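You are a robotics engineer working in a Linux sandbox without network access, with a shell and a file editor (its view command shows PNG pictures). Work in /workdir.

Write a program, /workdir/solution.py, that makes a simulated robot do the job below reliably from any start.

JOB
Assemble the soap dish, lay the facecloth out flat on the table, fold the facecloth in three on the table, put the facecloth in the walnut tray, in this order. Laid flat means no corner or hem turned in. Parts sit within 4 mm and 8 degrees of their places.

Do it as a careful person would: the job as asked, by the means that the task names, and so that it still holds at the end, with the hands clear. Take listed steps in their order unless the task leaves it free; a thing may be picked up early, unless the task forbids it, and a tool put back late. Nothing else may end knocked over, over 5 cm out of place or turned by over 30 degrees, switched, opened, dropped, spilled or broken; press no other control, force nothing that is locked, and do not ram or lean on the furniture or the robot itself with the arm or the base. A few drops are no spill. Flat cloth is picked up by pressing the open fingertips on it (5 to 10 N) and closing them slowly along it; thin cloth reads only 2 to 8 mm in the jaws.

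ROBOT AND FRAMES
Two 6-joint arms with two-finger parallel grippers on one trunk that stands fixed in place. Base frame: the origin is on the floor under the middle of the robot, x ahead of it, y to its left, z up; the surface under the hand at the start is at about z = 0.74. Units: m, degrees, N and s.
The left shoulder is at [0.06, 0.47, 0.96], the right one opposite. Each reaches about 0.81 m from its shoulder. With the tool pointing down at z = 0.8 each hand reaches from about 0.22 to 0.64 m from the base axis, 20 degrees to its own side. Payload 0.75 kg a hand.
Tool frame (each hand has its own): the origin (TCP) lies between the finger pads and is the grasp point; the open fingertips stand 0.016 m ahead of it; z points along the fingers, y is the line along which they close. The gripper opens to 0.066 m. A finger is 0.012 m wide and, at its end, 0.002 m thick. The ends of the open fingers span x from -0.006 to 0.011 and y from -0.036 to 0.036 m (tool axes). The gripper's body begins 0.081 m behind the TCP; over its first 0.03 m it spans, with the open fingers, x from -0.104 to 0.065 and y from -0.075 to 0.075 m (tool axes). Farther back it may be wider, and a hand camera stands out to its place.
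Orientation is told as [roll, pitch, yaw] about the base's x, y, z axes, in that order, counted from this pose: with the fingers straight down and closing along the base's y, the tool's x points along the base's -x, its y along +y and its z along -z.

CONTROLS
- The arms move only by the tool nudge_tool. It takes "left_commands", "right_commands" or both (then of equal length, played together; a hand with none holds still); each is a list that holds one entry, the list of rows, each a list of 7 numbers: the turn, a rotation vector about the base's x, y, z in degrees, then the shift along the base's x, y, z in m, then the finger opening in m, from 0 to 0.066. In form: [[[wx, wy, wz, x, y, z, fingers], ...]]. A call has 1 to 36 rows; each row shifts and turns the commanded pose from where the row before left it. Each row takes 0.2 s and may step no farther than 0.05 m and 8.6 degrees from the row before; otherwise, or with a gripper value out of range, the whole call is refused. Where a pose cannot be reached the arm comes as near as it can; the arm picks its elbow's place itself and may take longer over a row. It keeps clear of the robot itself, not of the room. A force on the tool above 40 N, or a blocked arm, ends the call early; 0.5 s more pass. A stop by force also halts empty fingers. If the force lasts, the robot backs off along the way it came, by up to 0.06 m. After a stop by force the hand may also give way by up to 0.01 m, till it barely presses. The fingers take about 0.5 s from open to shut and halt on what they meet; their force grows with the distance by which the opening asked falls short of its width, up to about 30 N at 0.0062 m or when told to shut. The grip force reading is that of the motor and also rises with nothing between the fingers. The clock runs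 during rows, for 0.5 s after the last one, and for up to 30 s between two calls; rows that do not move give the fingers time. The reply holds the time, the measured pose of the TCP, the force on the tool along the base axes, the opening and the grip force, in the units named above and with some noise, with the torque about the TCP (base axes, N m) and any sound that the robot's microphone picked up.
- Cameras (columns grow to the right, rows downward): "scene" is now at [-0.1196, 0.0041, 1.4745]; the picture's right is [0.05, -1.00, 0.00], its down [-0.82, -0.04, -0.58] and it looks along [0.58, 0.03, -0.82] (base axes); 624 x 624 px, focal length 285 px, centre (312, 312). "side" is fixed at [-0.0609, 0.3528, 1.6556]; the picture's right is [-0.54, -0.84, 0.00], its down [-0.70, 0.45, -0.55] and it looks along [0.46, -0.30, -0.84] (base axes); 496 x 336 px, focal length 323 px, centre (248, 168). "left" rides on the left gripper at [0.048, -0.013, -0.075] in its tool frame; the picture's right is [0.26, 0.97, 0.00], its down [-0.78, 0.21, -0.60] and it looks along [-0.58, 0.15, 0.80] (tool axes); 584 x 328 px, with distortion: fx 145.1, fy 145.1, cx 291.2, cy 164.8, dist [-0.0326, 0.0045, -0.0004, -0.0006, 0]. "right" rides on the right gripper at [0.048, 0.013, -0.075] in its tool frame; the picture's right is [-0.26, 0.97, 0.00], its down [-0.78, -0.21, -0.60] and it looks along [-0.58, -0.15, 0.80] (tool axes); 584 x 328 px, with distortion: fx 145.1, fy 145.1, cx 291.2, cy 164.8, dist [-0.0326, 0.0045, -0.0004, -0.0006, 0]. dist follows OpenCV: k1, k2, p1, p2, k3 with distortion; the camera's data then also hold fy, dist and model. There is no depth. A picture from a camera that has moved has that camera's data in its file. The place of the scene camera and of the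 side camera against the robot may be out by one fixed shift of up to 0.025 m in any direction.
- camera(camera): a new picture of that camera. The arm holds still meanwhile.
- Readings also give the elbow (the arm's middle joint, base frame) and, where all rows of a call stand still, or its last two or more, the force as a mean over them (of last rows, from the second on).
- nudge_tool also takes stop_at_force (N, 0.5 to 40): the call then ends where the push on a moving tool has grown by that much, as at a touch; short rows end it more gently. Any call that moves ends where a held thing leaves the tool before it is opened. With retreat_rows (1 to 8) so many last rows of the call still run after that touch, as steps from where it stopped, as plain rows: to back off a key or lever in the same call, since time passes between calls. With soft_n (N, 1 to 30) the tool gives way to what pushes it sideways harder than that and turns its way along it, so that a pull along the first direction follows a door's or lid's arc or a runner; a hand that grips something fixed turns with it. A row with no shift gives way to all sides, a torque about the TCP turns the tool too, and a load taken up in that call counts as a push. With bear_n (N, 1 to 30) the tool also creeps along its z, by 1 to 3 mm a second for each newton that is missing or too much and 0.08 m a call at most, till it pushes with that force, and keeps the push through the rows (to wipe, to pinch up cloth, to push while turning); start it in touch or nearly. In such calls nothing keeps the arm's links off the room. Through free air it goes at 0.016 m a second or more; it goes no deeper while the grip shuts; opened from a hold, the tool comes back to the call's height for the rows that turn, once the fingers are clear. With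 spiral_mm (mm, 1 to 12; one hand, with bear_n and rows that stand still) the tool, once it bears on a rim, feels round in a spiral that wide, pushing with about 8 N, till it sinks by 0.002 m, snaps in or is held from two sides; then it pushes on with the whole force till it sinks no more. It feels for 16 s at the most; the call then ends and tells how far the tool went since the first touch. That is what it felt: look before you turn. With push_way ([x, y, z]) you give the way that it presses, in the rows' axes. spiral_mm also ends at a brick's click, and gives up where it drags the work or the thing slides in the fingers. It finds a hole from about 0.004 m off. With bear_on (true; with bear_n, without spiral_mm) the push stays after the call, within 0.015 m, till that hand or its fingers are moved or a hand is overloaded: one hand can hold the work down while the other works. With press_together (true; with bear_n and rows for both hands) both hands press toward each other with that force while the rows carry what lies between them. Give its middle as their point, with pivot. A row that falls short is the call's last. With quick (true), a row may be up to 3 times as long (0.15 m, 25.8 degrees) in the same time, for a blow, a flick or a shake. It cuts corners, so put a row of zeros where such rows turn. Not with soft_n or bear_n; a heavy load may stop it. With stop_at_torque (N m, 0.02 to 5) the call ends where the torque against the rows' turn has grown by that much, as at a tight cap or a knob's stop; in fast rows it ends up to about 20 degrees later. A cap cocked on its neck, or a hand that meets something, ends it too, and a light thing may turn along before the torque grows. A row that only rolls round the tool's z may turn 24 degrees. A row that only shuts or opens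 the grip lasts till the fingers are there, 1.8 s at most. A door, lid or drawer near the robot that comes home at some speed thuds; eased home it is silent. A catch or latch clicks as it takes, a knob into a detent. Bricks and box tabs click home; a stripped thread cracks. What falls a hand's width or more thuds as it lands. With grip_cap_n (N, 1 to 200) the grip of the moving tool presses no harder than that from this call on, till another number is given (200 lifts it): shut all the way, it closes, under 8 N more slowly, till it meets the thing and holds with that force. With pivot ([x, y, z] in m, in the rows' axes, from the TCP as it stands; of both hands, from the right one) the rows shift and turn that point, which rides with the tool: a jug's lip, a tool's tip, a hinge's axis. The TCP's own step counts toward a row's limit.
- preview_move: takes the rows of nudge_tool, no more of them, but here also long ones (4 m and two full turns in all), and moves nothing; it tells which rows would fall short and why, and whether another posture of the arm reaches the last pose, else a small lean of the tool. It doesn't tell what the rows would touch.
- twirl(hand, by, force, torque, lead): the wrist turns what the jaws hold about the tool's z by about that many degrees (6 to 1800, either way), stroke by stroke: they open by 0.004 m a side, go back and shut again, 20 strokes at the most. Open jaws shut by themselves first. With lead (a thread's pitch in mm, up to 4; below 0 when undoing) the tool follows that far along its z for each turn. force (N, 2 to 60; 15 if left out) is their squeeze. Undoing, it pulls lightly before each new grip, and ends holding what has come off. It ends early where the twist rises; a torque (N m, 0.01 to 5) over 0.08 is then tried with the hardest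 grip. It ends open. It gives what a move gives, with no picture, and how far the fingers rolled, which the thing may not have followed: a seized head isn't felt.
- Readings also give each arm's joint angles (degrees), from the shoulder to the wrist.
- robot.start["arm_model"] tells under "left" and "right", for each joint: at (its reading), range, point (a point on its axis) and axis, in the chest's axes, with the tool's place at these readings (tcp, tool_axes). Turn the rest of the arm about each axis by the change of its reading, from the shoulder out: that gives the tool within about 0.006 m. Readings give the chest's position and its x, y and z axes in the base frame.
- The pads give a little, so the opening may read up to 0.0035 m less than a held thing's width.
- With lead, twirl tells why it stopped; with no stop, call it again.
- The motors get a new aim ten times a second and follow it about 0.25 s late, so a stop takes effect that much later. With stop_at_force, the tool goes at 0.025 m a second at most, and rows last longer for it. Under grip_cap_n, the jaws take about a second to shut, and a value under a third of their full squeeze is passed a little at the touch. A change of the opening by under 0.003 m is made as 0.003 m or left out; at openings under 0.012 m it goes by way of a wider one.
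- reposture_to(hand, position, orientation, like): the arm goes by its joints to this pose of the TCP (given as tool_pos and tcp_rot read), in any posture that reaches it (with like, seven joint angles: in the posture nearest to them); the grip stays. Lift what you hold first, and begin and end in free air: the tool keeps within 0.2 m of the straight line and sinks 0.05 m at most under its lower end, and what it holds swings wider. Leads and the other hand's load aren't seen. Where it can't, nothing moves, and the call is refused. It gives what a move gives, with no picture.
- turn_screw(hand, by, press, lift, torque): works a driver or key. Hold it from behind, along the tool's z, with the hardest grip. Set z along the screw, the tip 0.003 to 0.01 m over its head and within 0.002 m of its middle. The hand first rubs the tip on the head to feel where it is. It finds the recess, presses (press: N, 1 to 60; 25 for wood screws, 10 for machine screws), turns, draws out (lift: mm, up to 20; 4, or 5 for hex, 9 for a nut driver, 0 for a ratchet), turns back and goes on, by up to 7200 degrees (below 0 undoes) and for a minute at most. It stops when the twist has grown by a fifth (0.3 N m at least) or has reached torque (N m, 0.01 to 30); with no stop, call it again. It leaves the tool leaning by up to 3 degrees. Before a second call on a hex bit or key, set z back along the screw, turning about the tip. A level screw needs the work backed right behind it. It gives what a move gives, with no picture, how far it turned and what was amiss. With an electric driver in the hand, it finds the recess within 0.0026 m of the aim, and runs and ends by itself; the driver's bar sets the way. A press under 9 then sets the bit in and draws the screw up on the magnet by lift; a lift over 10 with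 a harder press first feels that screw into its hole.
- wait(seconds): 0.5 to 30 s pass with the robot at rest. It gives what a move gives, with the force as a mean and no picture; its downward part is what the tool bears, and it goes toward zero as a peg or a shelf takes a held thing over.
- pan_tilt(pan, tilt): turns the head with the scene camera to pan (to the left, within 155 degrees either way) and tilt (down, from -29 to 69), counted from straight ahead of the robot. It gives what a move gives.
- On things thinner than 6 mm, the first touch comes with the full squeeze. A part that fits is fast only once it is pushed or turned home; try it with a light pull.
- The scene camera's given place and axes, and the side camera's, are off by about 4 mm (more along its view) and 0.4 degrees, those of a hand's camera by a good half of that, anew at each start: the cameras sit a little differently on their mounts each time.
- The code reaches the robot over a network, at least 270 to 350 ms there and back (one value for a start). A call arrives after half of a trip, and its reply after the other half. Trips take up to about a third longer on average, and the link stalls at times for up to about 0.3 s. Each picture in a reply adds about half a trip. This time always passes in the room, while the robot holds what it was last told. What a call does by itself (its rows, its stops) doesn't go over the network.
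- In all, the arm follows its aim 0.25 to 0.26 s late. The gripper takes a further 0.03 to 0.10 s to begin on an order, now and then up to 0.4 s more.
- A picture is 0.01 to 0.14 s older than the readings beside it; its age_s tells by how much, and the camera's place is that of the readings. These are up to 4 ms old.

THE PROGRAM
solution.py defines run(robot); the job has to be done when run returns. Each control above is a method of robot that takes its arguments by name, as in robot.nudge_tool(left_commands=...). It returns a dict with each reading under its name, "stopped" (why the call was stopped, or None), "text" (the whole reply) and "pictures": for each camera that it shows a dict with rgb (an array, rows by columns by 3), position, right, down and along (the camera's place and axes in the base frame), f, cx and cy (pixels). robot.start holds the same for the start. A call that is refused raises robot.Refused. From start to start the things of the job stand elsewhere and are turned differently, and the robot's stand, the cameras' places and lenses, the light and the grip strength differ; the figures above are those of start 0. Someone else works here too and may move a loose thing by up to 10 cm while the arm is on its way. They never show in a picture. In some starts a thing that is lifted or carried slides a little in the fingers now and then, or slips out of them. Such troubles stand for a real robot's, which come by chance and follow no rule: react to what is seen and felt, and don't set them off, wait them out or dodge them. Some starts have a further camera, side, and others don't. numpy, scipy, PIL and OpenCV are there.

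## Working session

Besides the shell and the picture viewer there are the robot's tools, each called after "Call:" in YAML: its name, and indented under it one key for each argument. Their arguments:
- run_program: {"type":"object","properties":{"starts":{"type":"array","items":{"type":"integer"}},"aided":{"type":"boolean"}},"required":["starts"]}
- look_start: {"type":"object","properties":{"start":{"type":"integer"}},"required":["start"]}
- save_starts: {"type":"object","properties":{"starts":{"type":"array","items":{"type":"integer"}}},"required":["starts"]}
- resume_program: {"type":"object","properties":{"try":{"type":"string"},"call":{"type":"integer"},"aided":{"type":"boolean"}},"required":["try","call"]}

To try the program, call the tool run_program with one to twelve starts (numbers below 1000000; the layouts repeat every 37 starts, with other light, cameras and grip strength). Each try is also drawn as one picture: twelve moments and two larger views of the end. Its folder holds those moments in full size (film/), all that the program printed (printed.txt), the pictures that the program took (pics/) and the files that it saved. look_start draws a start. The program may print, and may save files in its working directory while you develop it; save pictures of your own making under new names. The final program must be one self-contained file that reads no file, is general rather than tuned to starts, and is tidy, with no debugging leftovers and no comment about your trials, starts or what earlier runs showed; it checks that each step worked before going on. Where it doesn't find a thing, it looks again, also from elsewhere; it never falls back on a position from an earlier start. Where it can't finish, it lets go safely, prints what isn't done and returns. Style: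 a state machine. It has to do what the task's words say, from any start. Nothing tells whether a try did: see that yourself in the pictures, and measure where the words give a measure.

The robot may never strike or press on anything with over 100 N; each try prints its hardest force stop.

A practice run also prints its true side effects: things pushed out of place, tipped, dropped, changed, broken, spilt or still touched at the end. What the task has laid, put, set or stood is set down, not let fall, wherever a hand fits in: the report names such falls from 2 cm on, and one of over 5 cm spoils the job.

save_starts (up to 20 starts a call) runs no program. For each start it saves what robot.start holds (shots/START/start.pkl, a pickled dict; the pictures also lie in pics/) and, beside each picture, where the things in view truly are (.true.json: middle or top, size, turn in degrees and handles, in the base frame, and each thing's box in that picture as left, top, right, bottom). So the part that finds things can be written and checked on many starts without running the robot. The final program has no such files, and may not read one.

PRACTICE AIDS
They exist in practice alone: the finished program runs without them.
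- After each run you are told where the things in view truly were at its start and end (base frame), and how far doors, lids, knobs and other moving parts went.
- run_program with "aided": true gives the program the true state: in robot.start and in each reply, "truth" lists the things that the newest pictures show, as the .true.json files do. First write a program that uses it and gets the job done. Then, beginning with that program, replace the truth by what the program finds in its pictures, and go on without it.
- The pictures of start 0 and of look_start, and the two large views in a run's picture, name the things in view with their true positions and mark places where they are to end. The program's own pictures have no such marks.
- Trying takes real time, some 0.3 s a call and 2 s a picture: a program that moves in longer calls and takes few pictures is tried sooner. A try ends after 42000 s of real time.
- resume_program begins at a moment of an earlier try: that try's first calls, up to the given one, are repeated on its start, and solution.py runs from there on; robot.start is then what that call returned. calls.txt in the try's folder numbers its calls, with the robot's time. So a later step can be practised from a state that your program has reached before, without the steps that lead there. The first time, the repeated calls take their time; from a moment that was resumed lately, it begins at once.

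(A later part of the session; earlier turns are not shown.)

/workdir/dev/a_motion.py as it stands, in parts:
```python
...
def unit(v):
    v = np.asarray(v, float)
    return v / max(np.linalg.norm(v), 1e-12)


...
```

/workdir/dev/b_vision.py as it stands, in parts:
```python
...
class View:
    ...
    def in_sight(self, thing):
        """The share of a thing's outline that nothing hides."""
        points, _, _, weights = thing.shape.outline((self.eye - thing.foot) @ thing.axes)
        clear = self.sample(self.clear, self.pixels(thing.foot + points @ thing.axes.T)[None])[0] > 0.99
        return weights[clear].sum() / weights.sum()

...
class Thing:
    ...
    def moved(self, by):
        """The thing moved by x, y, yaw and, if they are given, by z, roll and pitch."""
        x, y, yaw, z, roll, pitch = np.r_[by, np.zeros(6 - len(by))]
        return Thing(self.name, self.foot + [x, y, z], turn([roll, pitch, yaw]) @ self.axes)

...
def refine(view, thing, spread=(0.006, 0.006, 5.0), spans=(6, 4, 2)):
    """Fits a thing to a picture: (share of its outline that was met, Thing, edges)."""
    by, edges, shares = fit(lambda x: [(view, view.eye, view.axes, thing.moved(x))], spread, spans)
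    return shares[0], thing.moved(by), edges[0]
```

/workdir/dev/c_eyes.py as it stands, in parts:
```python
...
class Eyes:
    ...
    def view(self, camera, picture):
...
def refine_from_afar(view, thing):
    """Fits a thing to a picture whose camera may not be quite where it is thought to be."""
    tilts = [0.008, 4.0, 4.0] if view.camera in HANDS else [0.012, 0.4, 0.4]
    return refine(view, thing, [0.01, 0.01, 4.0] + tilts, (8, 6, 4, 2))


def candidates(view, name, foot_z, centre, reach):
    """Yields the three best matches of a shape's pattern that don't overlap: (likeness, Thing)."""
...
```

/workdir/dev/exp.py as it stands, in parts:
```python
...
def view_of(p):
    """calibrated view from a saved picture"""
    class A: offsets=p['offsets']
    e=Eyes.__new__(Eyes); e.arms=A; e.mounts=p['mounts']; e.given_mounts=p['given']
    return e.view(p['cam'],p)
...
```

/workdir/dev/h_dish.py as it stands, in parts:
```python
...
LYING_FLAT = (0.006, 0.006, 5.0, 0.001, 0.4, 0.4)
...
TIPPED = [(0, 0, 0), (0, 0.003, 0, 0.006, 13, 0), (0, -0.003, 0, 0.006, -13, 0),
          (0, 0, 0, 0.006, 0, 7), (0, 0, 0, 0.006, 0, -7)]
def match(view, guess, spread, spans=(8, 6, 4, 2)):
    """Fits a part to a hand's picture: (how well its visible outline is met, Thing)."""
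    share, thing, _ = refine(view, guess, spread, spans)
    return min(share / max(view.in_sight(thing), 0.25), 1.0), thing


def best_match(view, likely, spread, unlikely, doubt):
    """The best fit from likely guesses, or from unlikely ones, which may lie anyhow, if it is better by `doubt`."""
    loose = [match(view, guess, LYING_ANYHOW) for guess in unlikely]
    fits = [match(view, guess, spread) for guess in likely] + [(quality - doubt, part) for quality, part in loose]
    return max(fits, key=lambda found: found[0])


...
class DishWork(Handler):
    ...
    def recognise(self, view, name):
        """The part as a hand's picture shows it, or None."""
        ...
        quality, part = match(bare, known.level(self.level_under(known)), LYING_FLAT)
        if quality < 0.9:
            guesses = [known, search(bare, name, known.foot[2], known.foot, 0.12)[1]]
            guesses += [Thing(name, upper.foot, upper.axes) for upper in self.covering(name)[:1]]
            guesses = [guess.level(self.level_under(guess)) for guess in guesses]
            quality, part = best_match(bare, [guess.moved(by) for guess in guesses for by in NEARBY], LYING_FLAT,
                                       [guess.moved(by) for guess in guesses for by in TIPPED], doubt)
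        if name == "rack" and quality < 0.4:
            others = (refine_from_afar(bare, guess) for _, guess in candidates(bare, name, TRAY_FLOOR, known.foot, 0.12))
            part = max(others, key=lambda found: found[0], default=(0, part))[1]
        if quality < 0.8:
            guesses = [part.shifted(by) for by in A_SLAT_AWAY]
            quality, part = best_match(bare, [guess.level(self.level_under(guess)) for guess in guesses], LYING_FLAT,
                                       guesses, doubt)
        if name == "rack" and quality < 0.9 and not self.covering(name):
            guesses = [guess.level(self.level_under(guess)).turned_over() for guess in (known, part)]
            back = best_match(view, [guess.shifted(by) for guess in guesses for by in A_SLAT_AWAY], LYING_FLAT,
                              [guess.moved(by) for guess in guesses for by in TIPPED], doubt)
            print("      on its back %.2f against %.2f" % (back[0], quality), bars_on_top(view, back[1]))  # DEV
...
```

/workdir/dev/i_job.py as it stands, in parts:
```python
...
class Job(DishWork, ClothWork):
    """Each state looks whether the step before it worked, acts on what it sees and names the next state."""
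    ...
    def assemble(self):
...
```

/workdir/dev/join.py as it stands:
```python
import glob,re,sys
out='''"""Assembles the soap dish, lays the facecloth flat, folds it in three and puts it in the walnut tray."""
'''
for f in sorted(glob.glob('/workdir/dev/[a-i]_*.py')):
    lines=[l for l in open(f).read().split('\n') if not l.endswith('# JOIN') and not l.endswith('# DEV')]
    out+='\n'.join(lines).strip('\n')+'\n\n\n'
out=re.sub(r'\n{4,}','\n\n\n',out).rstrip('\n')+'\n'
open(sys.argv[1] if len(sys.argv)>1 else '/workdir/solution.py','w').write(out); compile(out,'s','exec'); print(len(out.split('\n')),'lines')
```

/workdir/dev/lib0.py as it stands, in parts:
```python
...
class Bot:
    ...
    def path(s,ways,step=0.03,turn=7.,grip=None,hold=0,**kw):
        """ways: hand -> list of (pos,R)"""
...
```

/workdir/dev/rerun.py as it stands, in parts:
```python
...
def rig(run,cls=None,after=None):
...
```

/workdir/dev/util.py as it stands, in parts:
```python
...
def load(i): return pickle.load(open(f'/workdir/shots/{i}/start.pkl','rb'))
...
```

View /workdir/view/s.png

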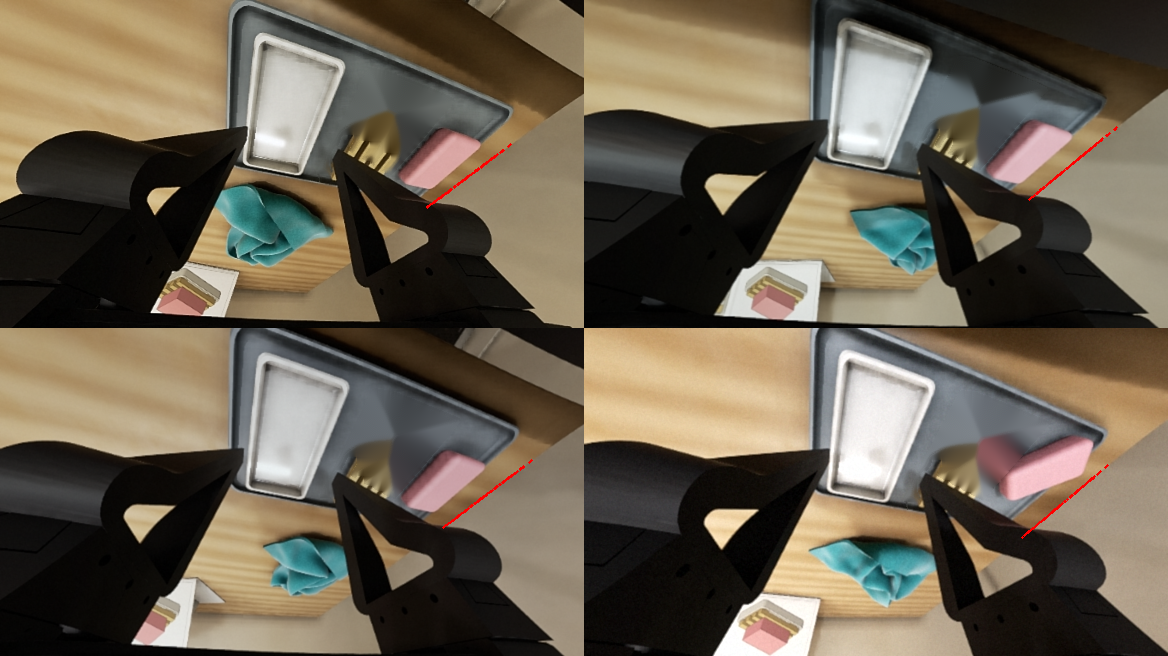

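```bash
cd /workdir && python3 - <<'E'
p='dev/h_dish.py'; s=open(p).read()
s=s.replace('''    share, thing, _ = refine(view, guess, spread, spans)
    return min(share / max(view.in_sight(thing), 0.25), 1.0), thing
''','''    share, thing, _ = refine(view, guess, spread, spans)
    if abs(unit(view.eye - thing.foot) @ thing.axes[:, 2]) < 0.25:      # seen edge-on, it would fit any straight edge
        return 0.0, thing
    return min(share / max(view.in_sight(thing), 0.25), 1.0), thing
''')
s=s.replace('''            others = (refine_from_afar(bare, guess) for _, guess in candidates(bare, name, TRAY_FLOOR, known.foot, 0.12))
            part = max(others, key=lambda found: found[0], default=(0, part))[1]
''','''            guesses = [guess for _, guess in candidates(bare, name, TRAY_FLOOR, known.foot, 0.12)]
            part = best_match(bare, [part], LYING_FLAT, [guess.moved(by) for guess in guesses for by in TIPPED], 0)[1]
''')
open(p,'w').write(s)
E
python3 dev/t_miss.py; python3 - <<'E'
import sys,glob; sys.path.insert(0,'/workdir/dev')
from exp import *
for f in sorted(glob.glob('runs/083_start5/p01[135]*.pkl')):
    p=pickle.load(open(f,'rb')); v=view_of(p); j=Job.__new__(Job); j.things=dict(p['things'])
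    t=time.time(); r=j.recognise(v,'rack'); print(f[-24:],r and r.foot,'%.1fs'%(time.time()-t))
E
```

```text
48
(0.47, 0.47, 'runs/083_start5/p001_left_.pkl')
(0.5, 0.5, 'runs/081_start5/p001_left_.pkl')
(0.5, 0.5, 'runs/082_start5/p001_left_.pkl')
(0.51, 0.51, 'runs/081_start34/p001_left_.pkl')
(0.56, 0.56, 'runs/082_start6/p001_left_.pkl')
(0.6, 0.6, 'runs/081_start6/p001_left_.pkl')
[0.321 0.295] [0.6 0.6]
      on its back 0.46 against 0.88 False
      rack [351.  271.2 753.2] yaw 33.8 tilt 18.2 quality 0.88
5/p011_left_assemble.pkl [0.351 0.271 0.753] 2.2s
      on its back 0.30 against 0.27 False
      rack [415.5 336.6 748.6] yaw 58.1 tilt 23.8 quality 0.27
5/p013_left_assemble.pkl None 2.2s
      on its back 0.28 against 0.29 False
      rack [389.5 344.  754. ] yaw 53.5 tilt 31.7 quality 0.29
5/p015_left_assemble.pkl None 2.2s
```

```bash
cd /workdir && python3 dev/join.py && cp solution.py /tmp/s.py && wc -l solution.py && awk 'length>120{print FILENAME": "FNR}' solution.py; grep -n "DEV\|JOIN\|open(\|pickle\|truth\|LOG" solution.py; python3 -m pyflakes solution.py 2>/dev/null; python3 -c "import solution"; diff dev/v76.py.txt solution.py; md5sum solution.py
```

```text
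1928 lines
1927 solution.py
22:JOINT_GIVE = np.array([0.40, 0.47, 0.24, 2.5, 1.15, 2.5])                # degrees per N m
203:        lag = -JOINT_GIVE * self.torques(hand)
204:        rising, falling = (-JOINT_GIVE * self.friction[hand][s] for s in (1, -1))
672:JOINT_SPREAD = [1.5, 0.8, 1.0, 3.0, 2.0, 3.0]
753:        spread = np.r_[JOINT_SPREAD * 2, np.ravel(list(MOUNT_SPREAD.values())), [0.05, 0.05, 10.0] * len(things),
4a5
> import itertools
406c407,408
<     WIDTH, PITCH = 0.010, 0.016
---
>     WIDTH, PITCH, THICKNESS = 0.010, 0.016, 0.008
>     SLATS, BAR = (np.arange(4) - 1.5) * PITCH, 0.04     # from the rack's middle to theirs
418a421,443
>     @functools.cached_property
>     def upper_edges(self):
>         """Points round the slats' tops, each with its outward normal."""
>         edges = []
>         for middle, sign in itertools.product(self.SLATS, (-1, 1)):
>             side, end, top = middle + sign * self.WIDTH / 2, sign * self.size[0] / 2, self.size[2]
>             edges += [([x, side, top], [0, sign, 0]) for x in np.linspace(-0.048, 0.048, 14)]
>             edges += [([end, middle + y, top], [sign, 0, 0]) for y in (-0.002, 0, 0.002)]
>         return np.array(edges)
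> 
>     @functools.cached_property
>     def lower_edges(self):
>         """The same for its underside: the slats between the cross bars, the bars' ends, their outer sides."""
>         edges = []
>         for sign in (-1, 1):
>             edges += [([x, middle + sign * self.WIDTH / 2, self.size[2] - self.THICKNESS], [0, sign, 0])
>                       for middle in self.SLATS for x in np.linspace(-0.028, 0.028, 9)]
>             edges += [([bar + x, sign * self.size[1] / 2, 0], [0, sign, 0])
>                       for bar in (-self.BAR, self.BAR) for x in np.linspace(-0.003, 0.003, 6)]
>             edges += [([sign * (self.BAR + self.WIDTH / 2), gap + y, 0], [sign, 0, 0])
>                       for gap in (-self.PITCH, 0, self.PITCH) for y in (-0.001, 0, 0.001)]
>         return np.array(edges)
> 
420,429c445
<         points, normals = [], []
<         for middle in (np.arange(4) - 1.5) * self.PITCH:
<             for sign in (-1, 1):
<                 for x in np.linspace(-0.048, 0.048, 14):
<                     points.append([x, middle + sign * self.WIDTH / 2, self.size[2]])
<                     normals.append([0, sign, 0])
<                 for y in (-0.002, 0, 0.002):
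<                     points.append([sign * self.size[0] / 2, middle + y, self.size[2]])
<                     normals.append([sign, 0, 0])
<         points, normals = np.array(points), np.array(normals, float)
---
>         points, normals = np.moveaxis(self.lower_edges if eye[2] < 0 else self.upper_edges, 1, 0)
489a506,509
>     @property
>     def on_its_back(self):
>         return self.axes[2, 2] < 0
> 
492a513,515
>     def turned_over(self):
>         return Thing(self.name, self.top, self.axes * [1, -1, -1])
> 
760a784,794
> def candidates(view, name, foot_z, centre, reach):
>     """Yields the three best matches of a shape's pattern that don't overlap: (likeness, Thing)."""
>     earlier = []
>     for _ in range(3):
>         likeness, thing = search(view.without(*earlier), name, foot_z, centre, reach)
>         if thing is None:
>             return
>         earlier.append(thing)
>         yield likeness, thing
> 
> 
767,770c801
<     for _ in range(3):
<         likeness, thing = search(view.without(*scores), name, foot_z, centre, reach)
<         if thing is None:
<             break
---
>     for likeness, thing in candidates(view, name, foot_z, centre, reach):
1426a1458
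> SWING_WAY, STEEPEST = -142, 70      # the heading in which the arm can lean farthest; how the rack comes down there
1433a1466,1467
>     if abs(unit(view.eye - thing.foot) @ thing.axes[:, 2]) < 0.25:      # seen edge-on, it would fit any straight edge
>         return 0.0, thing
1443a1478,1486
> def bars_on_top(view, rack):
>     """Whether the rack's cross bars show as plain bands, not striped by slats that lie over them."""
>     lines = np.stack(np.broadcast_arrays([[-Slats.BAR], [Slats.BAR]], np.linspace(-0.024, 0.024, 25), 0.0), -1)
>     pixels = view.pixels(rack.foot + lines @ rack.axes.T)
>     clear = view.sample(view.clear, pixels) > 0.99
>     steps = np.abs(np.diff(view.sample(view.shades, pixels)[..., 0])) * clear[:, 1:] * clear[:, :-1]
>     return clear.mean(1).max() > 0.8 and steps.sum(1).max() < 1.4
> 
> 
1494a1538,1540
>         if name == "rack" and quality < 0.4:
>             guesses = [guess for _, guess in candidates(bare, name, TRAY_FLOOR, known.foot, 0.12)]
>             part = best_match(bare, [part], LYING_FLAT, [guess.moved(by) for guess in guesses for by in TIPPED], 0)[1]
1498a1545,1550
>         if name == "rack" and quality < 0.9 and not self.covering(name):
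>             guesses = [guess.level(self.level_under(guess)).turned_over() for guess in (known, part)]
>             back = best_match(view, [guess.shifted(by) for guess in guesses for by in A_SLAT_AWAY], LYING_FLAT,
>                               [guess.moved(by) for guess in guesses for by in TIPPED], doubt)
>             if back[0] > 0.55 and bars_on_top(view, back[1]):
>                 quality, part = back
1552,1555c1604,1607
<     def grip_pose(self, name):
<         """The fingers across a part, as deep and as near its middle as its neighbours leave room for."""
<         part = self.things[name]
<         tool = part.axes @ pointing(wrap(heading(part.axes[:, 0]) - part.yaw))
---
>     @staticmethod
>     def grips_across(part, along, lean=0):
>         """Poses with the fingers across a part at a place along it, the deepest first, leant toward its middle."""
>         tool = part.axes @ pointing(wrap(heading(part.axes[:, 0]) - part.yaw), lean, 180 * (along > 0))
1558,1560c1610,1626
<         poses = [(part.top + part.axes @ [along, 0, -depth] - tool @ PAD, tool)
<                  for along in (0, 0.008, -0.008, 0.016, -0.016) for depth in GRIP_DEPTHS[name]]
<         return next((pose for pose in poses if self.fits(*pose, OPEN, {name, "grey tray"}, 0.001)), poses[2])
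---
>         return [(part.top + part.axes @ [along, 0, -depth] - tool @ PAD, tool) for depth in GRIP_DEPTHS[part.name]]
> 
>     def grip_pose(self, name):
>         """The first grip that the neighbours leave room for: near a part's middle, or on a cross bar that lies on top.
> 
>         Failing that it is the shallowest, and over the dish no deeper than its rim, which would jam in the fingers."""
>         part, dish = self.things[name], self.things["dish"]
>         ways = [(0,), (0.008,), (-0.008,), (0.016,), (-0.016,)]
>         if part.on_its_back:
>             part = part.turned_over()
>             far = np.copysign(Slats.BAR, part.axes[0, 0])
>             ways = [(far, 40), (far, 30), (-far,), (far,)]
>         poses = [pose for how in ways for pose in self.grips_across(part, *how)]
>         position, tool = poses[-1 if self.things[name].on_its_back else 2]
>         if dish.distance(part.foot) < -0.015:
>             position = position + max(dish.top[2] - 0.002 - (position + tool @ PAD)[2], 0) * UP
>         return next((pose for pose in poses if self.fits(*pose, OPEN, {name, "grey tray"}, 0.001)), (position, tool))
1665a1732,1771
>     def free_spot(self, yaw):
>         """Where on the grey tray the rack, turned so, is farthest from the other parts: (how far, place)."""
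>         tray, others = self.things["grey tray"], (self.things["dish"], self.things["soap"])
>         rim = SHAPES["rack"].sides()[0] @ rot_z(yaw).T
>         spots = [at(tray.foot + y * tray.axes[:, 1], TRAY_FLOOR) for y in np.linspace(-0.08, 0.08, 17)]
>         rooms = [min(other.distance(spot + rim).min() for other in others) for spot in spots]
>         return max(rooms), spots[np.argmax(rooms)]
> 
>     def swing_over(self, lean):
>         """Swings the rack past upright, stands it on its low end, and lays it down as it swivels in the fingers.
> 
>         Where the grey tray has no room for that, it does so to the right of it. Returns whether it got that far."""
>         tray, (room, spot) = self.things["grey tray"], self.free_spot(SWING_WAY)
>         if room < 0.004:
>             spot = at(tray.foot[:2] + 0.215 * way(tray.yaw - 90), TABLE)
>         arc = []
>         for share in np.linspace(1, 0.05, 6):
>             tool = pointing(SWING_WAY, 15 + share * (180 - STEEPEST - lean - 15), SWING_WAY)
>             run, rise = (2 * Slats.BAR + 0.007) * way(share * STEEPEST)
>             grip = spot + at((Slats.BAR - run) * way(SWING_WAY), 0.005 + rise)
>             arc.append((grip - tool @ (PAD - 0.004 * UP), tool))
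>         swing = [tips_at(FITTER, self.tips(FITTER) + 0.12 * UP, self.things["rack"].yaw),
>                  *(tips_at(FITTER, spot + 0.14 * UP, yaw) for yaw in (SWING_WAY / 2, SWING_WAY)),
>                  (arc[0][0] + 0.04 * UP, arc[0][1])]
>         if not self.arms.follow({FITTER: swing}, step=0.012, twist=5.0, settle=True) or not self.grips("rack"):
>             return False
>         self.arms.follow({FITTER: arc}, step=0.006, twist=3.0, free=False, stop_at_force=25)
>         self.things["rack"] = Thing("rack", spot, rot_z(SWING_WAY + 180))
>         return True
> 
>     def turn_rack_over(self):
>         """Turns the rack from its back onto its feet, or first lays it where the fingers have room to lean."""
>         if self.take("rack"):
>             lean, yaw = self.in_hand.tilt, self.things["grey tray"].yaw
>             if not (lean > 25 and self.swing_over(lean)) and self.grips("rack"):
>                 laid = Thing("rack", self.free_spot(yaw)[1], rot_z(yaw)).turned_over()
>                 self.move_over(laid, self.things["rack"].foot[2] + 0.03)
>         self.release()
>         self.travel({FITTER: tips_at(FITTER, self.tips(FITTER) + 0.04 * UP, 0)})     # unwinds the wrist
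> 
1739a1846,1847
>                 elif self.things[name].on_its_back:
>                     self.turn_rack_over()
d83b9aabaae75ba02385dc9fb24a5c61  solution.py
```

Call:
run_program:
  starts: [648,649,650,651,652,653,654,655,656,657,658,659]

```text
start 648: the program ran to its end; ended at 338 s after 149 calls; force stops 0; side effects: none; picture: runs/084_start648/film.png
truly, at the start (base frame, m): china soap dish middle [0.298, 0.241, 0.755], turned -3.0 degrees; bamboo soap rack middle [0.304, 0.341, 0.756], turned -3.0 degrees; pink rose soap middle [0.309, 0.429, 0.758], turned -3.0 degrees; facecloth middle [0.555, 0.247, 0.758], its own corners [[0.702, 0.225, 0.743], [0.556, 0.296, 0.743], [0.567, 0.338, 0.766], [0.529, 0.116, 0.743]], 34% lying open; table top [0.588, -0.128, 0.74], turned 90.0 degrees; walnut tray top [0.419, -0.367, 0.746], turned 78.0 degrees; grey soap tray middle [0.303, 0.329, 0.746], turned -93.0 degrees; walnut tray middle [0.419, -0.367, 0.753], turned -102.0 degrees
truly, at the end (base frame, m): china soap dish middle [0.298, 0.24, 0.755], turned -3.0 degrees; bamboo soap rack middle [0.296, 0.239, 0.762], turned -3.0 degrees; pink rose soap middle [0.297, 0.24, 0.785], turned -4.0 degrees; facecloth middle [0.432, -0.355, 0.756], its own corners [[0.558, -0.427, 0.766], [0.289, -0.373, 0.774], [0.303, -0.286, 0.755], [0.571, -0.342, 0.759]], 34% lying open; table top [0.588, -0.128, 0.74], turned 90.0 degrees; walnut tray top [0.419, -0.367, 0.746], turned 78.0 degrees
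The job is done.

start 649: the program ran to its end; ended at 348 s after 150 calls; force stops 0; side effects: none; picture: runs/084_start649/film.png
truly, at the start (base frame, m): china soap dish middle [0.274, 0.134, 0.755], turned -1.0 degrees; bamboo soap rack middle [0.275, 0.234, 0.756], turned -1.0 degrees; pink rose soap middle [0.276, 0.322, 0.758], turned -1.0 degrees; facecloth middle [0.549, 0.227, 0.758], its own corners [[0.661, 0.23, 0.744], [0.552, 0.274, 0.743], [0.555, 0.284, 0.759], [0.475, 0.085, 0.744]], 35% lying open; table top [0.588, -0.228, 0.74], turned 90.0 degrees; walnut tray top [0.391, -0.42, 0.746], turned 97.0 degrees; grey soap tray middle [0.275, 0.222, 0.746], turned -91.0 degrees
truly, at the end (base frame, m): china soap dish middle [0.274, 0.132, 0.755], turned 0.0 degrees; bamboo soap rack middle [0.273, 0.131, 0.762], turned 0.0 degrees; pink rose soap middle [0.273, 0.13, 0.785], turned -1.0 degrees; facecloth middle [0.392, -0.426, 0.756], its own corners [[0.519, -0.362, 0.758], [0.252, -0.403, 0.757], [0.259, -0.499, 0.758], [0.528, -0.464, 0.763]], 35% lying open; table top [0.588, -0.228, 0.74], turned 90.0 degrees; walnut tray top [0.391, -0.42, 0.746], turned 97.0 degrees; walnut tray middle [0.391, -0.42, 0.753], turned -83.0 degrees
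The job is done.

start 650: the program ran to its end; ended at 608 s after 217 calls; force stops 0; side effects: none; picture: runs/084_start650/film.png
truly, at the start (base frame, m): china soap dish middle [0.318, 0.23, 0.755], turned 7.0 degrees; bamboo soap rack middle [0.305, 0.329, 0.756], turned 7.0 degrees; pink rose soap middle [0.294, 0.416, 0.758], turned 7.0 degrees; facecloth middle [0.537, 0.339, 0.758], its own corners [[0.647, 0.307, 0.743], [0.551, 0.386, 0.743], [0.548, 0.393, 0.759], [0.455, 0.212, 0.743]], 35% lying open; table top [0.588, -0.129, 0.74], turned 90.0 degrees; walnut tray top [0.409, -0.352, 0.746], turned 88.0 degrees; grey soap tray middle [0.307, 0.317, 0.746], turned -83.0 degrees
truly, at the end (base frame, m): china soap dish middle [0.325, 0.179, 0.755], turned 7.0 degrees; bamboo soap rack middle [0.324, 0.178, 0.762], turned 7.0 degrees; pink rose soap middle [0.294, 0.413, 0.763], turned 7.0 degrees; facecloth middle [0.537, 0.339, 0.758], its own corners [[0.647, 0.307, 0.743], [0.551, 0.386, 0.743], [0.548, 0.393, 0.759], [0.455, 0.212, 0.743]], 35% lying open; table top [0.588, -0.129, 0.74], turned 90.0 degrees; walnut tray top [0.409, -0.352, 0.746], turned 88.0 degrees
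Stopped: too many attempts to explore. Not done: assemble the soap dish; lay the facecloth flat; fold it in three; put it in the walnut tray; see that the soap dish is still assembled.

start 651: the program ran to its end; ended at 352 s after 154 calls; force stops 0; side effects: none; picture: runs/084_start651/film.png
truly, at the start (base frame, m): china soap dish middle [0.275, 0.233, 0.755], turned -6.0 degrees; bamboo soap rack middle [0.285, 0.332, 0.756], turned -6.0 degrees; pink rose soap middle [0.293, 0.42, 0.758], turned -6.0 degrees; facecloth middle [0.518, 0.365, 0.757], its own corners [[0.634, 0.348, 0.745], [0.531, 0.409, 0.743], [0.54, 0.443, 0.76], [0.444, 0.239, 0.744]], 34% lying open; table top [0.588, -0.128, 0.74], turned 90.0 degrees; walnut tray top [0.442, -0.384, 0.746], turned 72.0 degrees; grey soap tray middle [0.284, 0.32, 0.746], turned -96.0 degrees; walnut tray middle [0.442, -0.384, 0.753], turned -108.0 degrees
truly, at the end (base frame, m): china soap dish middle [0.276, 0.229, 0.755], turned -5.0 degrees; bamboo soap rack middle [0.275, 0.23, 0.762], turned -5.0 degrees; pink rose soap middle [0.276, 0.23, 0.785], turned -6.0 degrees; facecloth middle [0.442, -0.381, 0.755], its own corners [[0.556, -0.461, 0.77], [0.296, -0.374, 0.77], [0.317, -0.302, 0.756], [0.581, -0.378, 0.759]], 35% lying open; table top [0.588, -0.128, 0.74], turned 90.0 degrees; walnut tray top [0.442, -0.384, 0.746], turned 72.0 degrees
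The job is done.

start 652: the program ran to its end; ended at 448 s after 226 calls; force stops 0; side effects: none; picture: runs/084_start652/film.png
truly, at the start (base frame, m): china soap dish middle [0.313, 0.199, 0.755], turned -3.0 degrees; bamboo soap rack middle [0.319, 0.299, 0.756], turned -3.0 degrees; pink rose soap middle [0.323, 0.387, 0.758], turned -3.0 degrees; facecloth middle [0.524, 0.362, 0.757], its own corners [[0.634, 0.328, 0.747], [0.545, 0.402, 0.743], [0.51, 0.496, 0.769], [0.421, 0.248, 0.744]], 37% lying open; table top [0.588, -0.129, 0.74], turned 90.0 degrees; walnut tray top [0.403, -0.355, 0.746], turned 67.0 degrees; grey soap tray middle [0.318, 0.287, 0.746], turned -93.0 degrees
truly, at the end (base frame, m): china soap dish middle [0.314, 0.196, 0.755], turned -3.0 degrees; bamboo soap rack middle [0.314, 0.195, 0.762], turned -3.0 degrees; pink rose soap middle [0.313, 0.195, 0.785], turned -3.0 degrees; facecloth middle [0.41, -0.349, 0.757], its own corners [[0.503, -0.46, 0.764], [0.26, -0.335, 0.767], [0.297, -0.256, 0.759], [0.543, -0.378, 0.772]], 35% lying open; table top [0.588, -0.129, 0.74], turned 90.0 degrees; walnut tray top [0.403, -0.355, 0.746], turned 67.0 degrees
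The job is done.

start 653: the program ran to its end; ended at 359 s after 152 calls; force stops 0; side effects: none; picture: runs/084_start653/film.png
truly, at the start (base frame, m): china soap dish middle [0.283, 0.199, 0.755], turned -3.0 degrees; bamboo soap rack middle [0.289, 0.299, 0.756], turned -3.0 degrees; pink rose soap middle [0.294, 0.387, 0.758], turned -3.0 degrees; facecloth middle [0.562, 0.26, 0.757], its own corners [[0.681, 0.263, 0.745], [0.567, 0.303, 0.742], [0.571, 0.33, 0.762], [0.496, 0.126, 0.744]], 35% lying open; table top [0.588, -0.178, 0.74], turned 90.0 degrees; walnut tray top [0.431, -0.372, 0.746], turned 102.0 degrees; grey soap tray middle [0.288, 0.287, 0.746], turned -93.0 degrees
truly, at the end (base frame, m): china soap dish middle [0.283, 0.197, 0.755], turned -4.0 degrees; bamboo soap rack middle [0.283, 0.197, 0.762], turned -3.0 degrees; pink rose soap middle [0.283, 0.196, 0.785], turned -3.0 degrees; facecloth middle [0.431, -0.37, 0.757], its own corners [[0.568, -0.405, 0.749], [0.298, -0.435, 0.767], [0.284, -0.359, 0.76], [0.557, -0.326, 0.775]], 34% lying open; table top [0.588, -0.178, 0.74], turned 90.0 degrees; walnut tray top [0.431, -0.372, 0.746], turned 102.0 degrees
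The job is done.

start 654: the program ran to its end; ended at 374 s after 160 calls; force stops 0; side effects: none; picture: runs/084_start654/film.png
truly, at the start (base frame, m): china soap dish middle [0.281, 0.136, 0.755], turned -3.0 degrees; bamboo soap rack middle [0.286, 0.236, 0.756], turned -3.0 degrees; pink rose soap middle [0.292, 0.324, 0.758], turned -3.0 degrees; facecloth middle [0.56, 0.236, 0.757], its own corners [[0.68, 0.199, 0.743], [0.582, 0.281, 0.743], [0.578, 0.325, 0.755], [0.496, 0.116, 0.743]], 34% lying open; table top [0.588, -0.228, 0.74], turned 90.0 degrees; walnut tray top [0.434, -0.423, 0.746], turned 95.0 degrees; grey soap tray middle [0.286, 0.224, 0.746], turned -93.0 degrees; walnut tray middle [0.434, -0.423, 0.753], turned -85.0 degrees
truly, at the end (base frame, m): china soap dish middle [0.28, 0.134, 0.755], turned -4.0 degrees; bamboo soap rack middle [0.28, 0.133, 0.762], turned -3.0 degrees; pink rose soap middle [0.28, 0.133, 0.785], turned -4.0 degrees; facecloth middle [0.435, -0.42, 0.755], its own corners [[0.573, -0.456, 0.77], [0.3, -0.486, 0.767], [0.292, -0.394, 0.757], [0.565, -0.367, 0.761]], 34% lying open; table top [0.588, -0.228, 0.74], turned 90.0 degrees; walnut tray top [0.434, -0.423, 0.746], turned 95.0 degrees; walnut tray middle [0.434, -0.423, 0.753], turned -85.0 degrees
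The job is done.

start 655: the program ran to its end; ended at 441 s after 189 calls; force stops 0; side effects: none; picture: runs/084_start655/film.png
truly, at the start (base frame, m): china soap dish middle [0.306, 0.197, 0.755], turned 2.0 degrees; bamboo soap rack middle [0.302, 0.297, 0.756], turned 2.0 degrees; pink rose soap middle [0.298, 0.385, 0.758], turned 2.0 degrees; facecloth middle [0.533, 0.27, 0.758], its own corners [[0.654, 0.251, 0.743], [0.533, 0.307, 0.743], [0.542, 0.342, 0.763], [0.498, 0.138, 0.743]], 33% lying open; table top [0.588, -0.178, 0.74], turned 90.0 degrees; walnut tray top [0.389, -0.384, 0.746], turned 104.0 degrees; grey soap tray middle [0.302, 0.285, 0.746], turned -88.0 degrees; walnut tray middle [0.389, -0.384, 0.753], turned -76.0 degrees
truly, at the end (base frame, m): china soap dish middle [0.306, 0.193, 0.755], turned 3.0 degrees; bamboo soap rack middle [0.307, 0.192, 0.762], turned 3.0 degrees; pink rose soap middle [0.305, 0.194, 0.785], turned 3.0 degrees; facecloth middle [0.389, -0.383, 0.756], its own corners [[0.511, -0.313, 0.756], [0.245, -0.373, 0.76], [0.265, -0.467, 0.761], [0.529, -0.404, 0.773]], 35% lying open; table top [0.588, -0.178, 0.74], turned 90.0 degrees; walnut tray top [0.389, -0.384, 0.746], turned 104.0 degrees; walnut tray middle [0.389, -0.384, 0.753], turned -76.0 degrees
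The job is done.

start 656: the program ran to its end; ended at 400 s after 170 calls; force stops 0; side effects: none; picture: runs/084_start656/film.png
truly, at the start (base frame, m): china soap dish middle [0.257, 0.184, 0.755], turned 4.0 degrees; bamboo soap rack middle [0.25, 0.284, 0.756], turned 4.0 degrees; pink rose soap middle [0.243, 0.371, 0.758], turned 4.0 degrees; facecloth middle [0.517, 0.257, 0.76], its own corners [[0.614, 0.281, 0.756], [0.512, 0.312, 0.743], [0.532, 0.345, 0.766], [0.456, 0.144, 0.743]], 28% lying open; table top [0.538, -0.178, 0.74], turned 90.0 degrees; walnut tray top [0.4, -0.416, 0.746], turned 66.0 degrees; grey soap tray middle [0.25, 0.272, 0.746], turned -86.0 degrees; walnut tray middle [0.4, -0.416, 0.753], turned -114.0 degrees
truly, at the end (base frame, m): china soap dish middle [0.257, 0.182, 0.755], turned 5.0 degrees; bamboo soap rack middle [0.257, 0.181, 0.762], turned 5.0 degrees; pink rose soap middle [0.258, 0.18, 0.785], turned 4.0 degrees; facecloth middle [0.402, -0.417, 0.755], its own corners [[0.545, -0.426, 0.755], [0.288, -0.328, 0.756], [0.254, -0.41, 0.764], [0.508, -0.509, 0.772]], 35% lying open; table top [0.538, -0.178, 0.74], turned 90.0 degrees; walnut tray top [0.4, -0.416, 0.746], turned 66.0 degrees; walnut tray middle [0.4, -0.416, 0.753], turned -114.0 degrees
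The job is done.

start 657: the program ran to its end; ended at 372 s after 165 calls; force stops 0; side effects: none; picture: runs/084_start657/film.png
truly, at the start (base frame, m): china soap dish middle [0.279, 0.226, 0.755], turned 0.0 degrees; bamboo soap rack middle [0.28, 0.326, 0.756], turned 0.0 degrees; pink rose soap middle [0.28, 0.414, 0.758], turned 0.0 degrees; facecloth middle [0.537, 0.338, 0.758], its own corners [[0.631, 0.299, 0.761], [0.557, 0.382, 0.743], [0.585, 0.408, 0.765], [0.471, 0.233, 0.743]], 32% lying open; table top [0.588, -0.129, 0.74], turned 90.0 degrees; walnut tray top [0.449, -0.358, 0.746], turned 91.0 degrees; grey soap tray middle [0.28, 0.314, 0.746], turned -90.0 degrees; walnut tray middle [0.449, -0.358, 0.753], turned -89.0 degrees
truly, at the end (base frame, m): china soap dish middle [0.28, 0.223, 0.755], turned 0.0 degrees; bamboo soap rack middle [0.279, 0.224, 0.762], turned 0.0 degrees; pink rose soap middle [0.278, 0.224, 0.785], turned 0.0 degrees; facecloth middle [0.45, -0.363, 0.756], its own corners [[0.583, -0.309, 0.758], [0.308, -0.332, 0.757], [0.312, -0.421, 0.765], [0.584, -0.404, 0.775]], 35% lying open; table top [0.588, -0.129, 0.74], turned 90.0 degrees; walnut tray top [0.449, -0.358, 0.746], turned 91.0 degrees
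The job is done.

start 658: the program ran to its end; ended at 409 s after 206 calls; force stops 0; side effects: none; picture: runs/084_start658/film.png
truly, at the start (base frame, m): china soap dish middle [0.314, 0.25, 0.755], turned 6.0 degrees; bamboo soap rack middle [0.304, 0.349, 0.756], turned 6.0 degrees; pink rose soap middle [0.295, 0.437, 0.758], turned 6.0 degrees; facecloth middle [0.529, 0.305, 0.757], its own corners [[0.645, 0.313, 0.747], [0.533, 0.352, 0.743], [0.531, 0.374, 0.762], [0.451, 0.163, 0.744]], 36% lying open; table top [0.588, -0.128, 0.74], turned 90.0 degrees; walnut tray top [0.42, -0.356, 0.746], turned 81.0 degrees; grey soap tray middle [0.305, 0.337, 0.746], turned -84.0 degrees; walnut tray middle [0.42, -0.356, 0.753], turned -99.0 degrees
truly, at the end (base frame, m): china soap dish middle [0.314, 0.246, 0.755], turned 6.0 degrees; bamboo soap rack middle [0.314, 0.247, 0.762], turned 6.0 degrees; pink rose soap middle [0.314, 0.247, 0.785], turned 6.0 degrees; facecloth middle [0.42, -0.343, 0.757], its own corners [[0.54, -0.428, 0.761], [0.275, -0.371, 0.767], [0.284, -0.281, 0.76], [0.555, -0.339, 0.771]], 35% lying open; table top [0.588, -0.128, 0.74], turned 90.0 degrees; walnut tray top [0.42, -0.356, 0.746], turned 81.0 degrees
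The job is done.

start 659: the program ran to its end; ended at 357 s after 149 calls; force stops 0; side effects: none; picture: runs/084_start659/film.png
truly, at the start (base frame, m): china soap dish middle [0.317, 0.227, 0.755], turned 0.0 degrees; bamboo soap rack middle [0.317, 0.327, 0.756], turned 0.0 degrees; pink rose soap middle [0.316, 0.415, 0.758], turned 0.0 degrees; facecloth middle [0.51, 0.358, 0.757], its own corners [[0.623, 0.335, 0.745], [0.528, 0.403, 0.743], [0.49, 0.491, 0.768], [0.402, 0.239, 0.743]], 37% lying open; table top [0.588, -0.128, 0.74], turned 90.0 degrees; walnut tray top [0.407, -0.362, 0.746], turned 70.0 degrees; grey soap tray middle [0.317, 0.315, 0.746], turned -90.0 degrees; walnut tray middle [0.407, -0.362, 0.753], turned -110.0 degrees
truly, at the end (base frame, m): china soap dish middle [0.318, 0.225, 0.755], turned 1.0 degrees; bamboo soap rack middle [0.318, 0.224, 0.762], turned 1.0 degrees; pink rose soap middle [0.318, 0.224, 0.785], turned 1.0 degrees; facecloth middle [0.408, -0.357, 0.758], its own corners [[0.513, -0.457, 0.76], [0.261, -0.357, 0.769], [0.286, -0.278, 0.765], [0.547, -0.372, 0.77]], 34% lying open; table top [0.588, -0.128, 0.74], turned 90.0 degrees; walnut tray top [0.407, -0.362, 0.746], turned 70.0 degrees
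The job is done.
```

View /workdir/runs/084_start650/film.png

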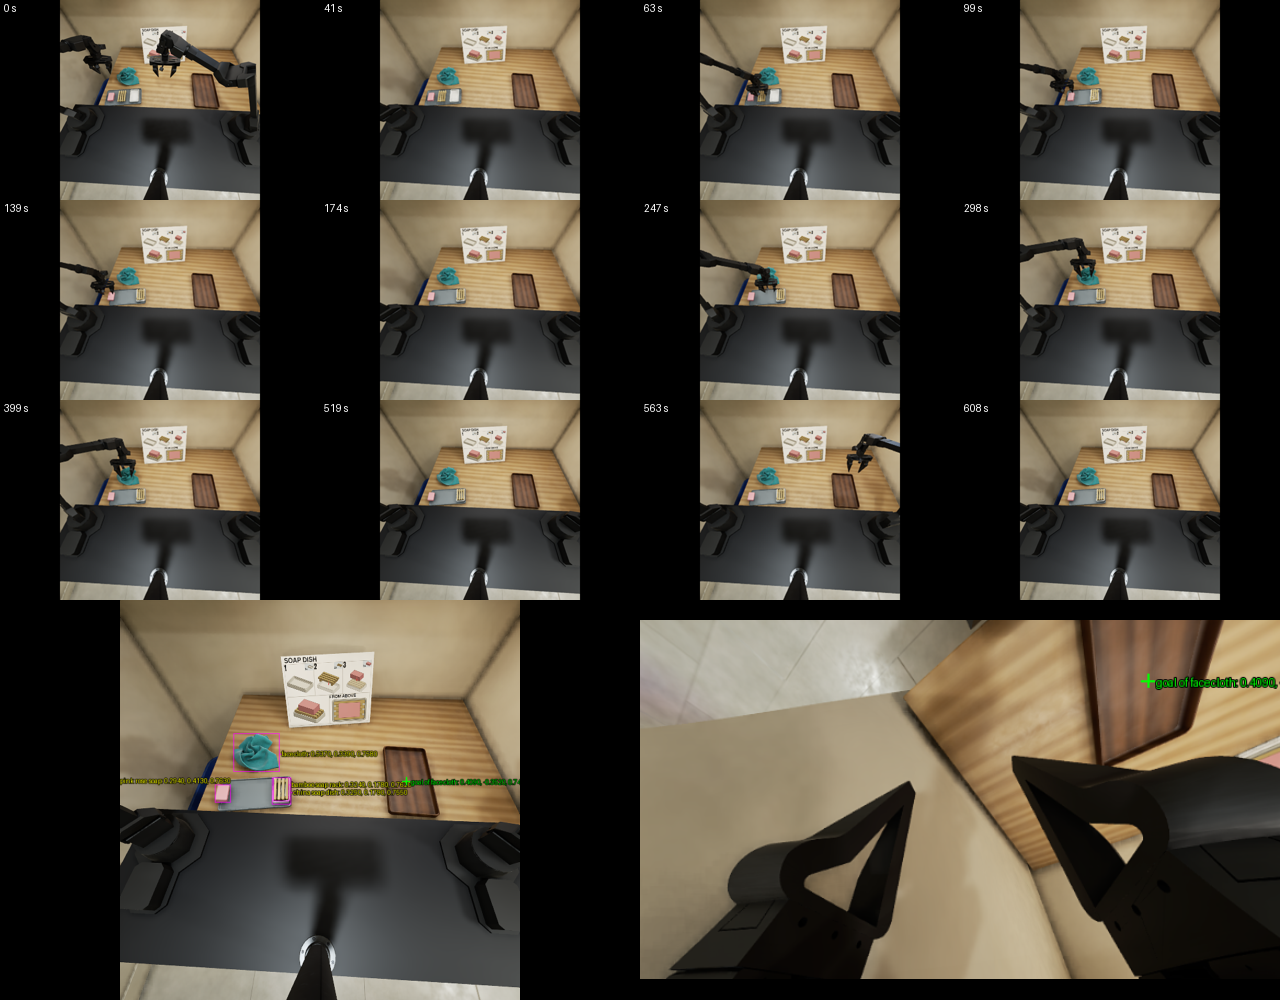

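```bash
cd /workdir && ls runs/084_start650/pics | grep png | tr '\n' ' '; cat dev/replay.py; cat dev/rerun.py; cat dev/t_645.py; cat dev/x_full.py
```

```text
000_left.png 000_right.png 000_scene.png 000_side.png 003_scene.png 006_left.png 007_right.png 009_left.png 010_right.png 013_left.png 016_right.png 019_scene.png 023_left.png 026_left.png 030_left.png 038_left.png 041_left.png 045_left.png 048_left.png 052_left.png 056_left.png 062_left.png 066_left.png 069_left.png 077_left.png 081_left.png 084_left.png 088_left.png 092_left.png 095_left.png 100_left.png 104_left.png 106_left.png 110_left.png 112_scene.png 115_left.png 118_scene.png 121_left.png 123_left.png 124_right.png 127_left.png 128_right.png 130_left.png 133_right.png 135_scene.png 139_left.png 141_left.png 144_left.png 147_scene.png 150_left.png 152_scene.png 155_left.png 157_left.png 158_right.png 160_left.png 161_right.png 164_left.png 166_right.png 168_scene.png 172_left.png 174_left.png 177_left.png 179_scene.png 182_left.png 184_scene.png 187_left.png 189_right.png 191_left.png 195_left.png 197_left.png 200_left.png 202_scene.png 205_left.png 207_scene.png 209_left.png 212_right.png 214_left.png 217_left.png 219_left.png 223_left.png 225_scene.png 228_left.png 230_scene.png 232_left.png 235_right.png 237_left.png 240_left.png 242_left.png 245_left.png 248_scene.png 251_left.png import sys,glob,json; sys.path.insert(0,'/workdir/dev')
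from exp import *
def pic(f):
    p=json.load(open(f[:-4]+'.json')); p['rgb']=cv2.imread(f)[:,:,::-1].copy(); p['cam']=f[:-4].split('_')[-1]; return p
def station(run,cls=None):
    """job calibrated on the survey pictures of an unaided run"""
    cls=cls or Job
    fs=sorted(glob.glob('/workdir/runs/%s/pics/*.png'%run)); ps=[pic(f) for f in fs]
    given=pickle.load(open(sorted(glob.glob('/workdir/runs/033_start7/p02*.pkl'))[0],'rb'))['given']
    class R: start=load(0); Refused=Exception
    s=cls.__new__(cls); init=Eyes.__init__; Eyes.__init__=lambda e,arms:setattr(e,'arms',arms); s.__init__(R); Eyes.__init__=init
    first=[p for f,p in zip(fs,ps) if not f.split('/')[-1].startswith('000')]
    v=View(first[0]); s.eyes.given_mounts=given; s.eyes.mounts=dict(given,scene=(v.eye,v.axes))
    k=[i for i,p in enumerate(first) if p['cam']=='scene'][1]
    views=[s.eyes.view(p['cam'],p) for p in first[:k]]
    for v in views: s.find_things(v)
    s.things,met=s.eyes.calibrate(views,s.things)
    return s,dict(zip([f.split('/')[-1][:-4] for f in fs],ps))
"""replays the assembly logic on the pictures of an unaided run"""
from replay import *
class Out(Exception): pass
def rig(run,cls=None,after=None):
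    s,P=station(run,cls)
    keys=[k for k in P if not k.startswith('000')]
    scenes=[k for k in keys if k.endswith('scene')]
    s.queue=keys[keys.index(scenes[1])+1:]; s.P=P; s.last=None; s.key=None
    a=s.arms; a.q=None
    def look(camera):
        if not s.queue or not s.queue[0].endswith(camera): raise Out('%s wanted, %s next'%(camera,s.queue[:1]))
        s.key=s.queue.pop(0); v=s.eyes.view(camera,P[s.key]); s.last=v
        if camera=='left': a.q=v.joints
        if after: after(s,v)
        return v
    def go(goals,**k):
        if 'left' in goals:
            a.q=inverse('left',*goals['left'])-a.offsets['left']
            if s.queue and s.queue[0].endswith('left'):
                q=s.eyes.view('left',P[s.queue[0]]).joints
                if np.linalg.norm(forward('left',q)[0]-forward('left',a.q)[0])<0.012: a.q=q
        return True
    s.eyes.look=look; a.go=go; a.joints=lambda h:a.q; a.jaws=lambda *x,**k:True
    s.grips=lambda n:True
    return s
def draw(view,things,k=1.5):
    img=cv2.resize(np.uint8(view.rgb[:,:,::-1]),None,fx=k,fy=k,interpolation=cv2.INTER_CUBIC)
    for t,c in things:
        pts=t.shape.outline((view.eye-t.foot)@t.axes)[0]
        for p in view.pixels(t.foot+pts@t.axes.T): cv2.circle(img,tuple(np.int32((p+0.5)*k)),1,c,-1)
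    return img
def sheet(ims,cols,f='/workdir/view/s.png'):
    ims=ims+[ims[0]*0]*(-len(ims)%cols)
    cv2.imwrite(f,np.vstack([np.hstack(ims[i:i+cols]) for i in range(0,len(ims),cols)]))
import sys,glob,cv2,numpy as np
run=sys.argv[1]; lo,hi=int(sys.argv[2]),int(sys.argv[3]); N=int(sys.argv[4]) if len(sys.argv)>4 else 6
fs=sorted(glob.glob('/workdir/runs/%s/pics/*_left.png'%run))[lo:hi]
ims=[]; W=1560//N
for f in fs:
    im=cv2.resize(cv2.imread(f)[20:280,162:422],(W,W),interpolation=cv2.INTER_CUBIC)
    cv2.putText(im,f.split('/')[-1][:3],(2,14),0,0.5,(0,0,255),1); ims.append(im)
while len(ims)%N: ims.append(0*ims[0])
cv2.imwrite('/workdir/view/s.png',np.vstack([np.hstack(ims[i:i+N]) for i in range(0,len(ims),N)]))
import sys; sys.path.insert(0,'/workdir/dev')
from exp import *
@quiet
def run(robot):
    d=Dbg(robot); s=DevJob(d)
    d.extra=lambda:dict(mounts=s.eyes.mounts,given=s.eyes.given_mounts,offsets=s.arms.offsets,things=dict(s.things),friction=s.arms.friction)
    s.run()
```

```bash
cd /workdir && cat > dev/t_650.py <<'E'
from rerun import *
ims=[]
def after(s,v): print(s.key)
s=rig('084_start650',after=after)
try:
    for k in range(8): print('==',s.assemble())
except Out as e: print(e)
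E
cd dev && python3 t_650.py 2>&1 | cut -c1-170 | head -90; cd ..; python3 dev/t_645.py 084_start650 17 35 6
```

```text
023_left
      dish [314.8 231.1 746.2] yaw 7.1 tilt 0.0 quality 1.00
026_left
      rack [302.6 330.5 746.6] yaw 7.2 tilt 0.1 quality 0.99
030_left
      rack [302.6 330.4 746.4] yaw 7.2 tilt 0.1 quality 1.00
      off [ 0.  0. -0.]
038_left
      off [0.3 1.5 0.7] held [ 5.   0.4 29.1] tilt 0.5 q 0.97
041_left
      off [-2.6  0.7 -4.3] held [ 5.1  0.3 30.8] tilt 10.2 q 0.98
045_left
      off [ 2.8 -0.8 -0.5] held [ 5.2  0.2 30.7] tilt 10.3 q 0.96
      dish again [ 0.1 -0.  -0. ] 0.35 of 0.35
048_left
      off [0.7 0.5 2.5] held [ 5.2  0.2 30.7] tilt 9.8 q 0.94
052_left
      off [1.4 0.5 2.6] held [ 5.2  0.3 30.6] tilt 9.9 q 0.94
056_left
      off [-0.5 -1.1 -0.7] held [ 5.4  0.3 30.9] tilt 0.2 q 0.92
== assemble
062_left
      rack [314.5 227.9 752.7] yaw 7.0 tilt 0.1 quality 1.00
      dish round rack [315.6 228.4 746.2] yaw 7.1 quality 1.00
066_left
      soap [291.3 417.3 746.7] yaw 6.8 tilt 0.0 quality 1.00
069_left
      soap [291.5 417.4 746.7] yaw 7.1 tilt 0.0 quality 1.00
      off [0. 0. 0.]
077_left
      off [-0.1  0.8 -0.3] held [ 4.   0.3 25.9] tilt 0.3 q 1.00
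081_left
      off [ -0.5   6.4 -13.7] held [ 4.   0.4 34.7] tilt 2.7 q 0.92
084_left
      off [ 1.9  1.1 -1.2] held [ 3.8  0.5 34.8] tilt 0.4 q 1.00
      dish again [-4.2 -0.5  0. ] 0.32 of 0.34
088_left
      off [ 1.1 -1.  -1.1] held [ 3.7  0.5 35.1] tilt 0.2 q 1.00
092_left
      off [-0.2 -3.8  2.1] held [ 3.7  0.4 34.8] tilt 0.6 q 1.00
095_left
      off [0.2 0.1 4.5] held [ 4.   0.3 34.1] tilt 0.6 q 0.97
100_left
      looked for rack left [0.322 0.178 0.752]
      looked for dish left None
== assemble
104_left
      on its back 0.76 against 0.89 False
      rack [316.8 177.7 751.8] yaw 6.4 tilt 0.0 quality 0.89
      dish round rack [310.8 176.9 746.2] yaw 6.4 quality 0.26
      dish [311.5 180.2 746. ] yaw 6.9 tilt 0.0 quality 0.55
106_left
      rack [321.5 178.1 752.1] yaw 6.4 tilt 0.1 quality 0.98
110_left
      on its back 0.73 against 0.89 False
      rack [321.5 177.7 751.7] yaw 6.4 tilt 0.0 quality 0.89
      off [-0. -0.  0.]
left wanted, ['112_scene'] next
```

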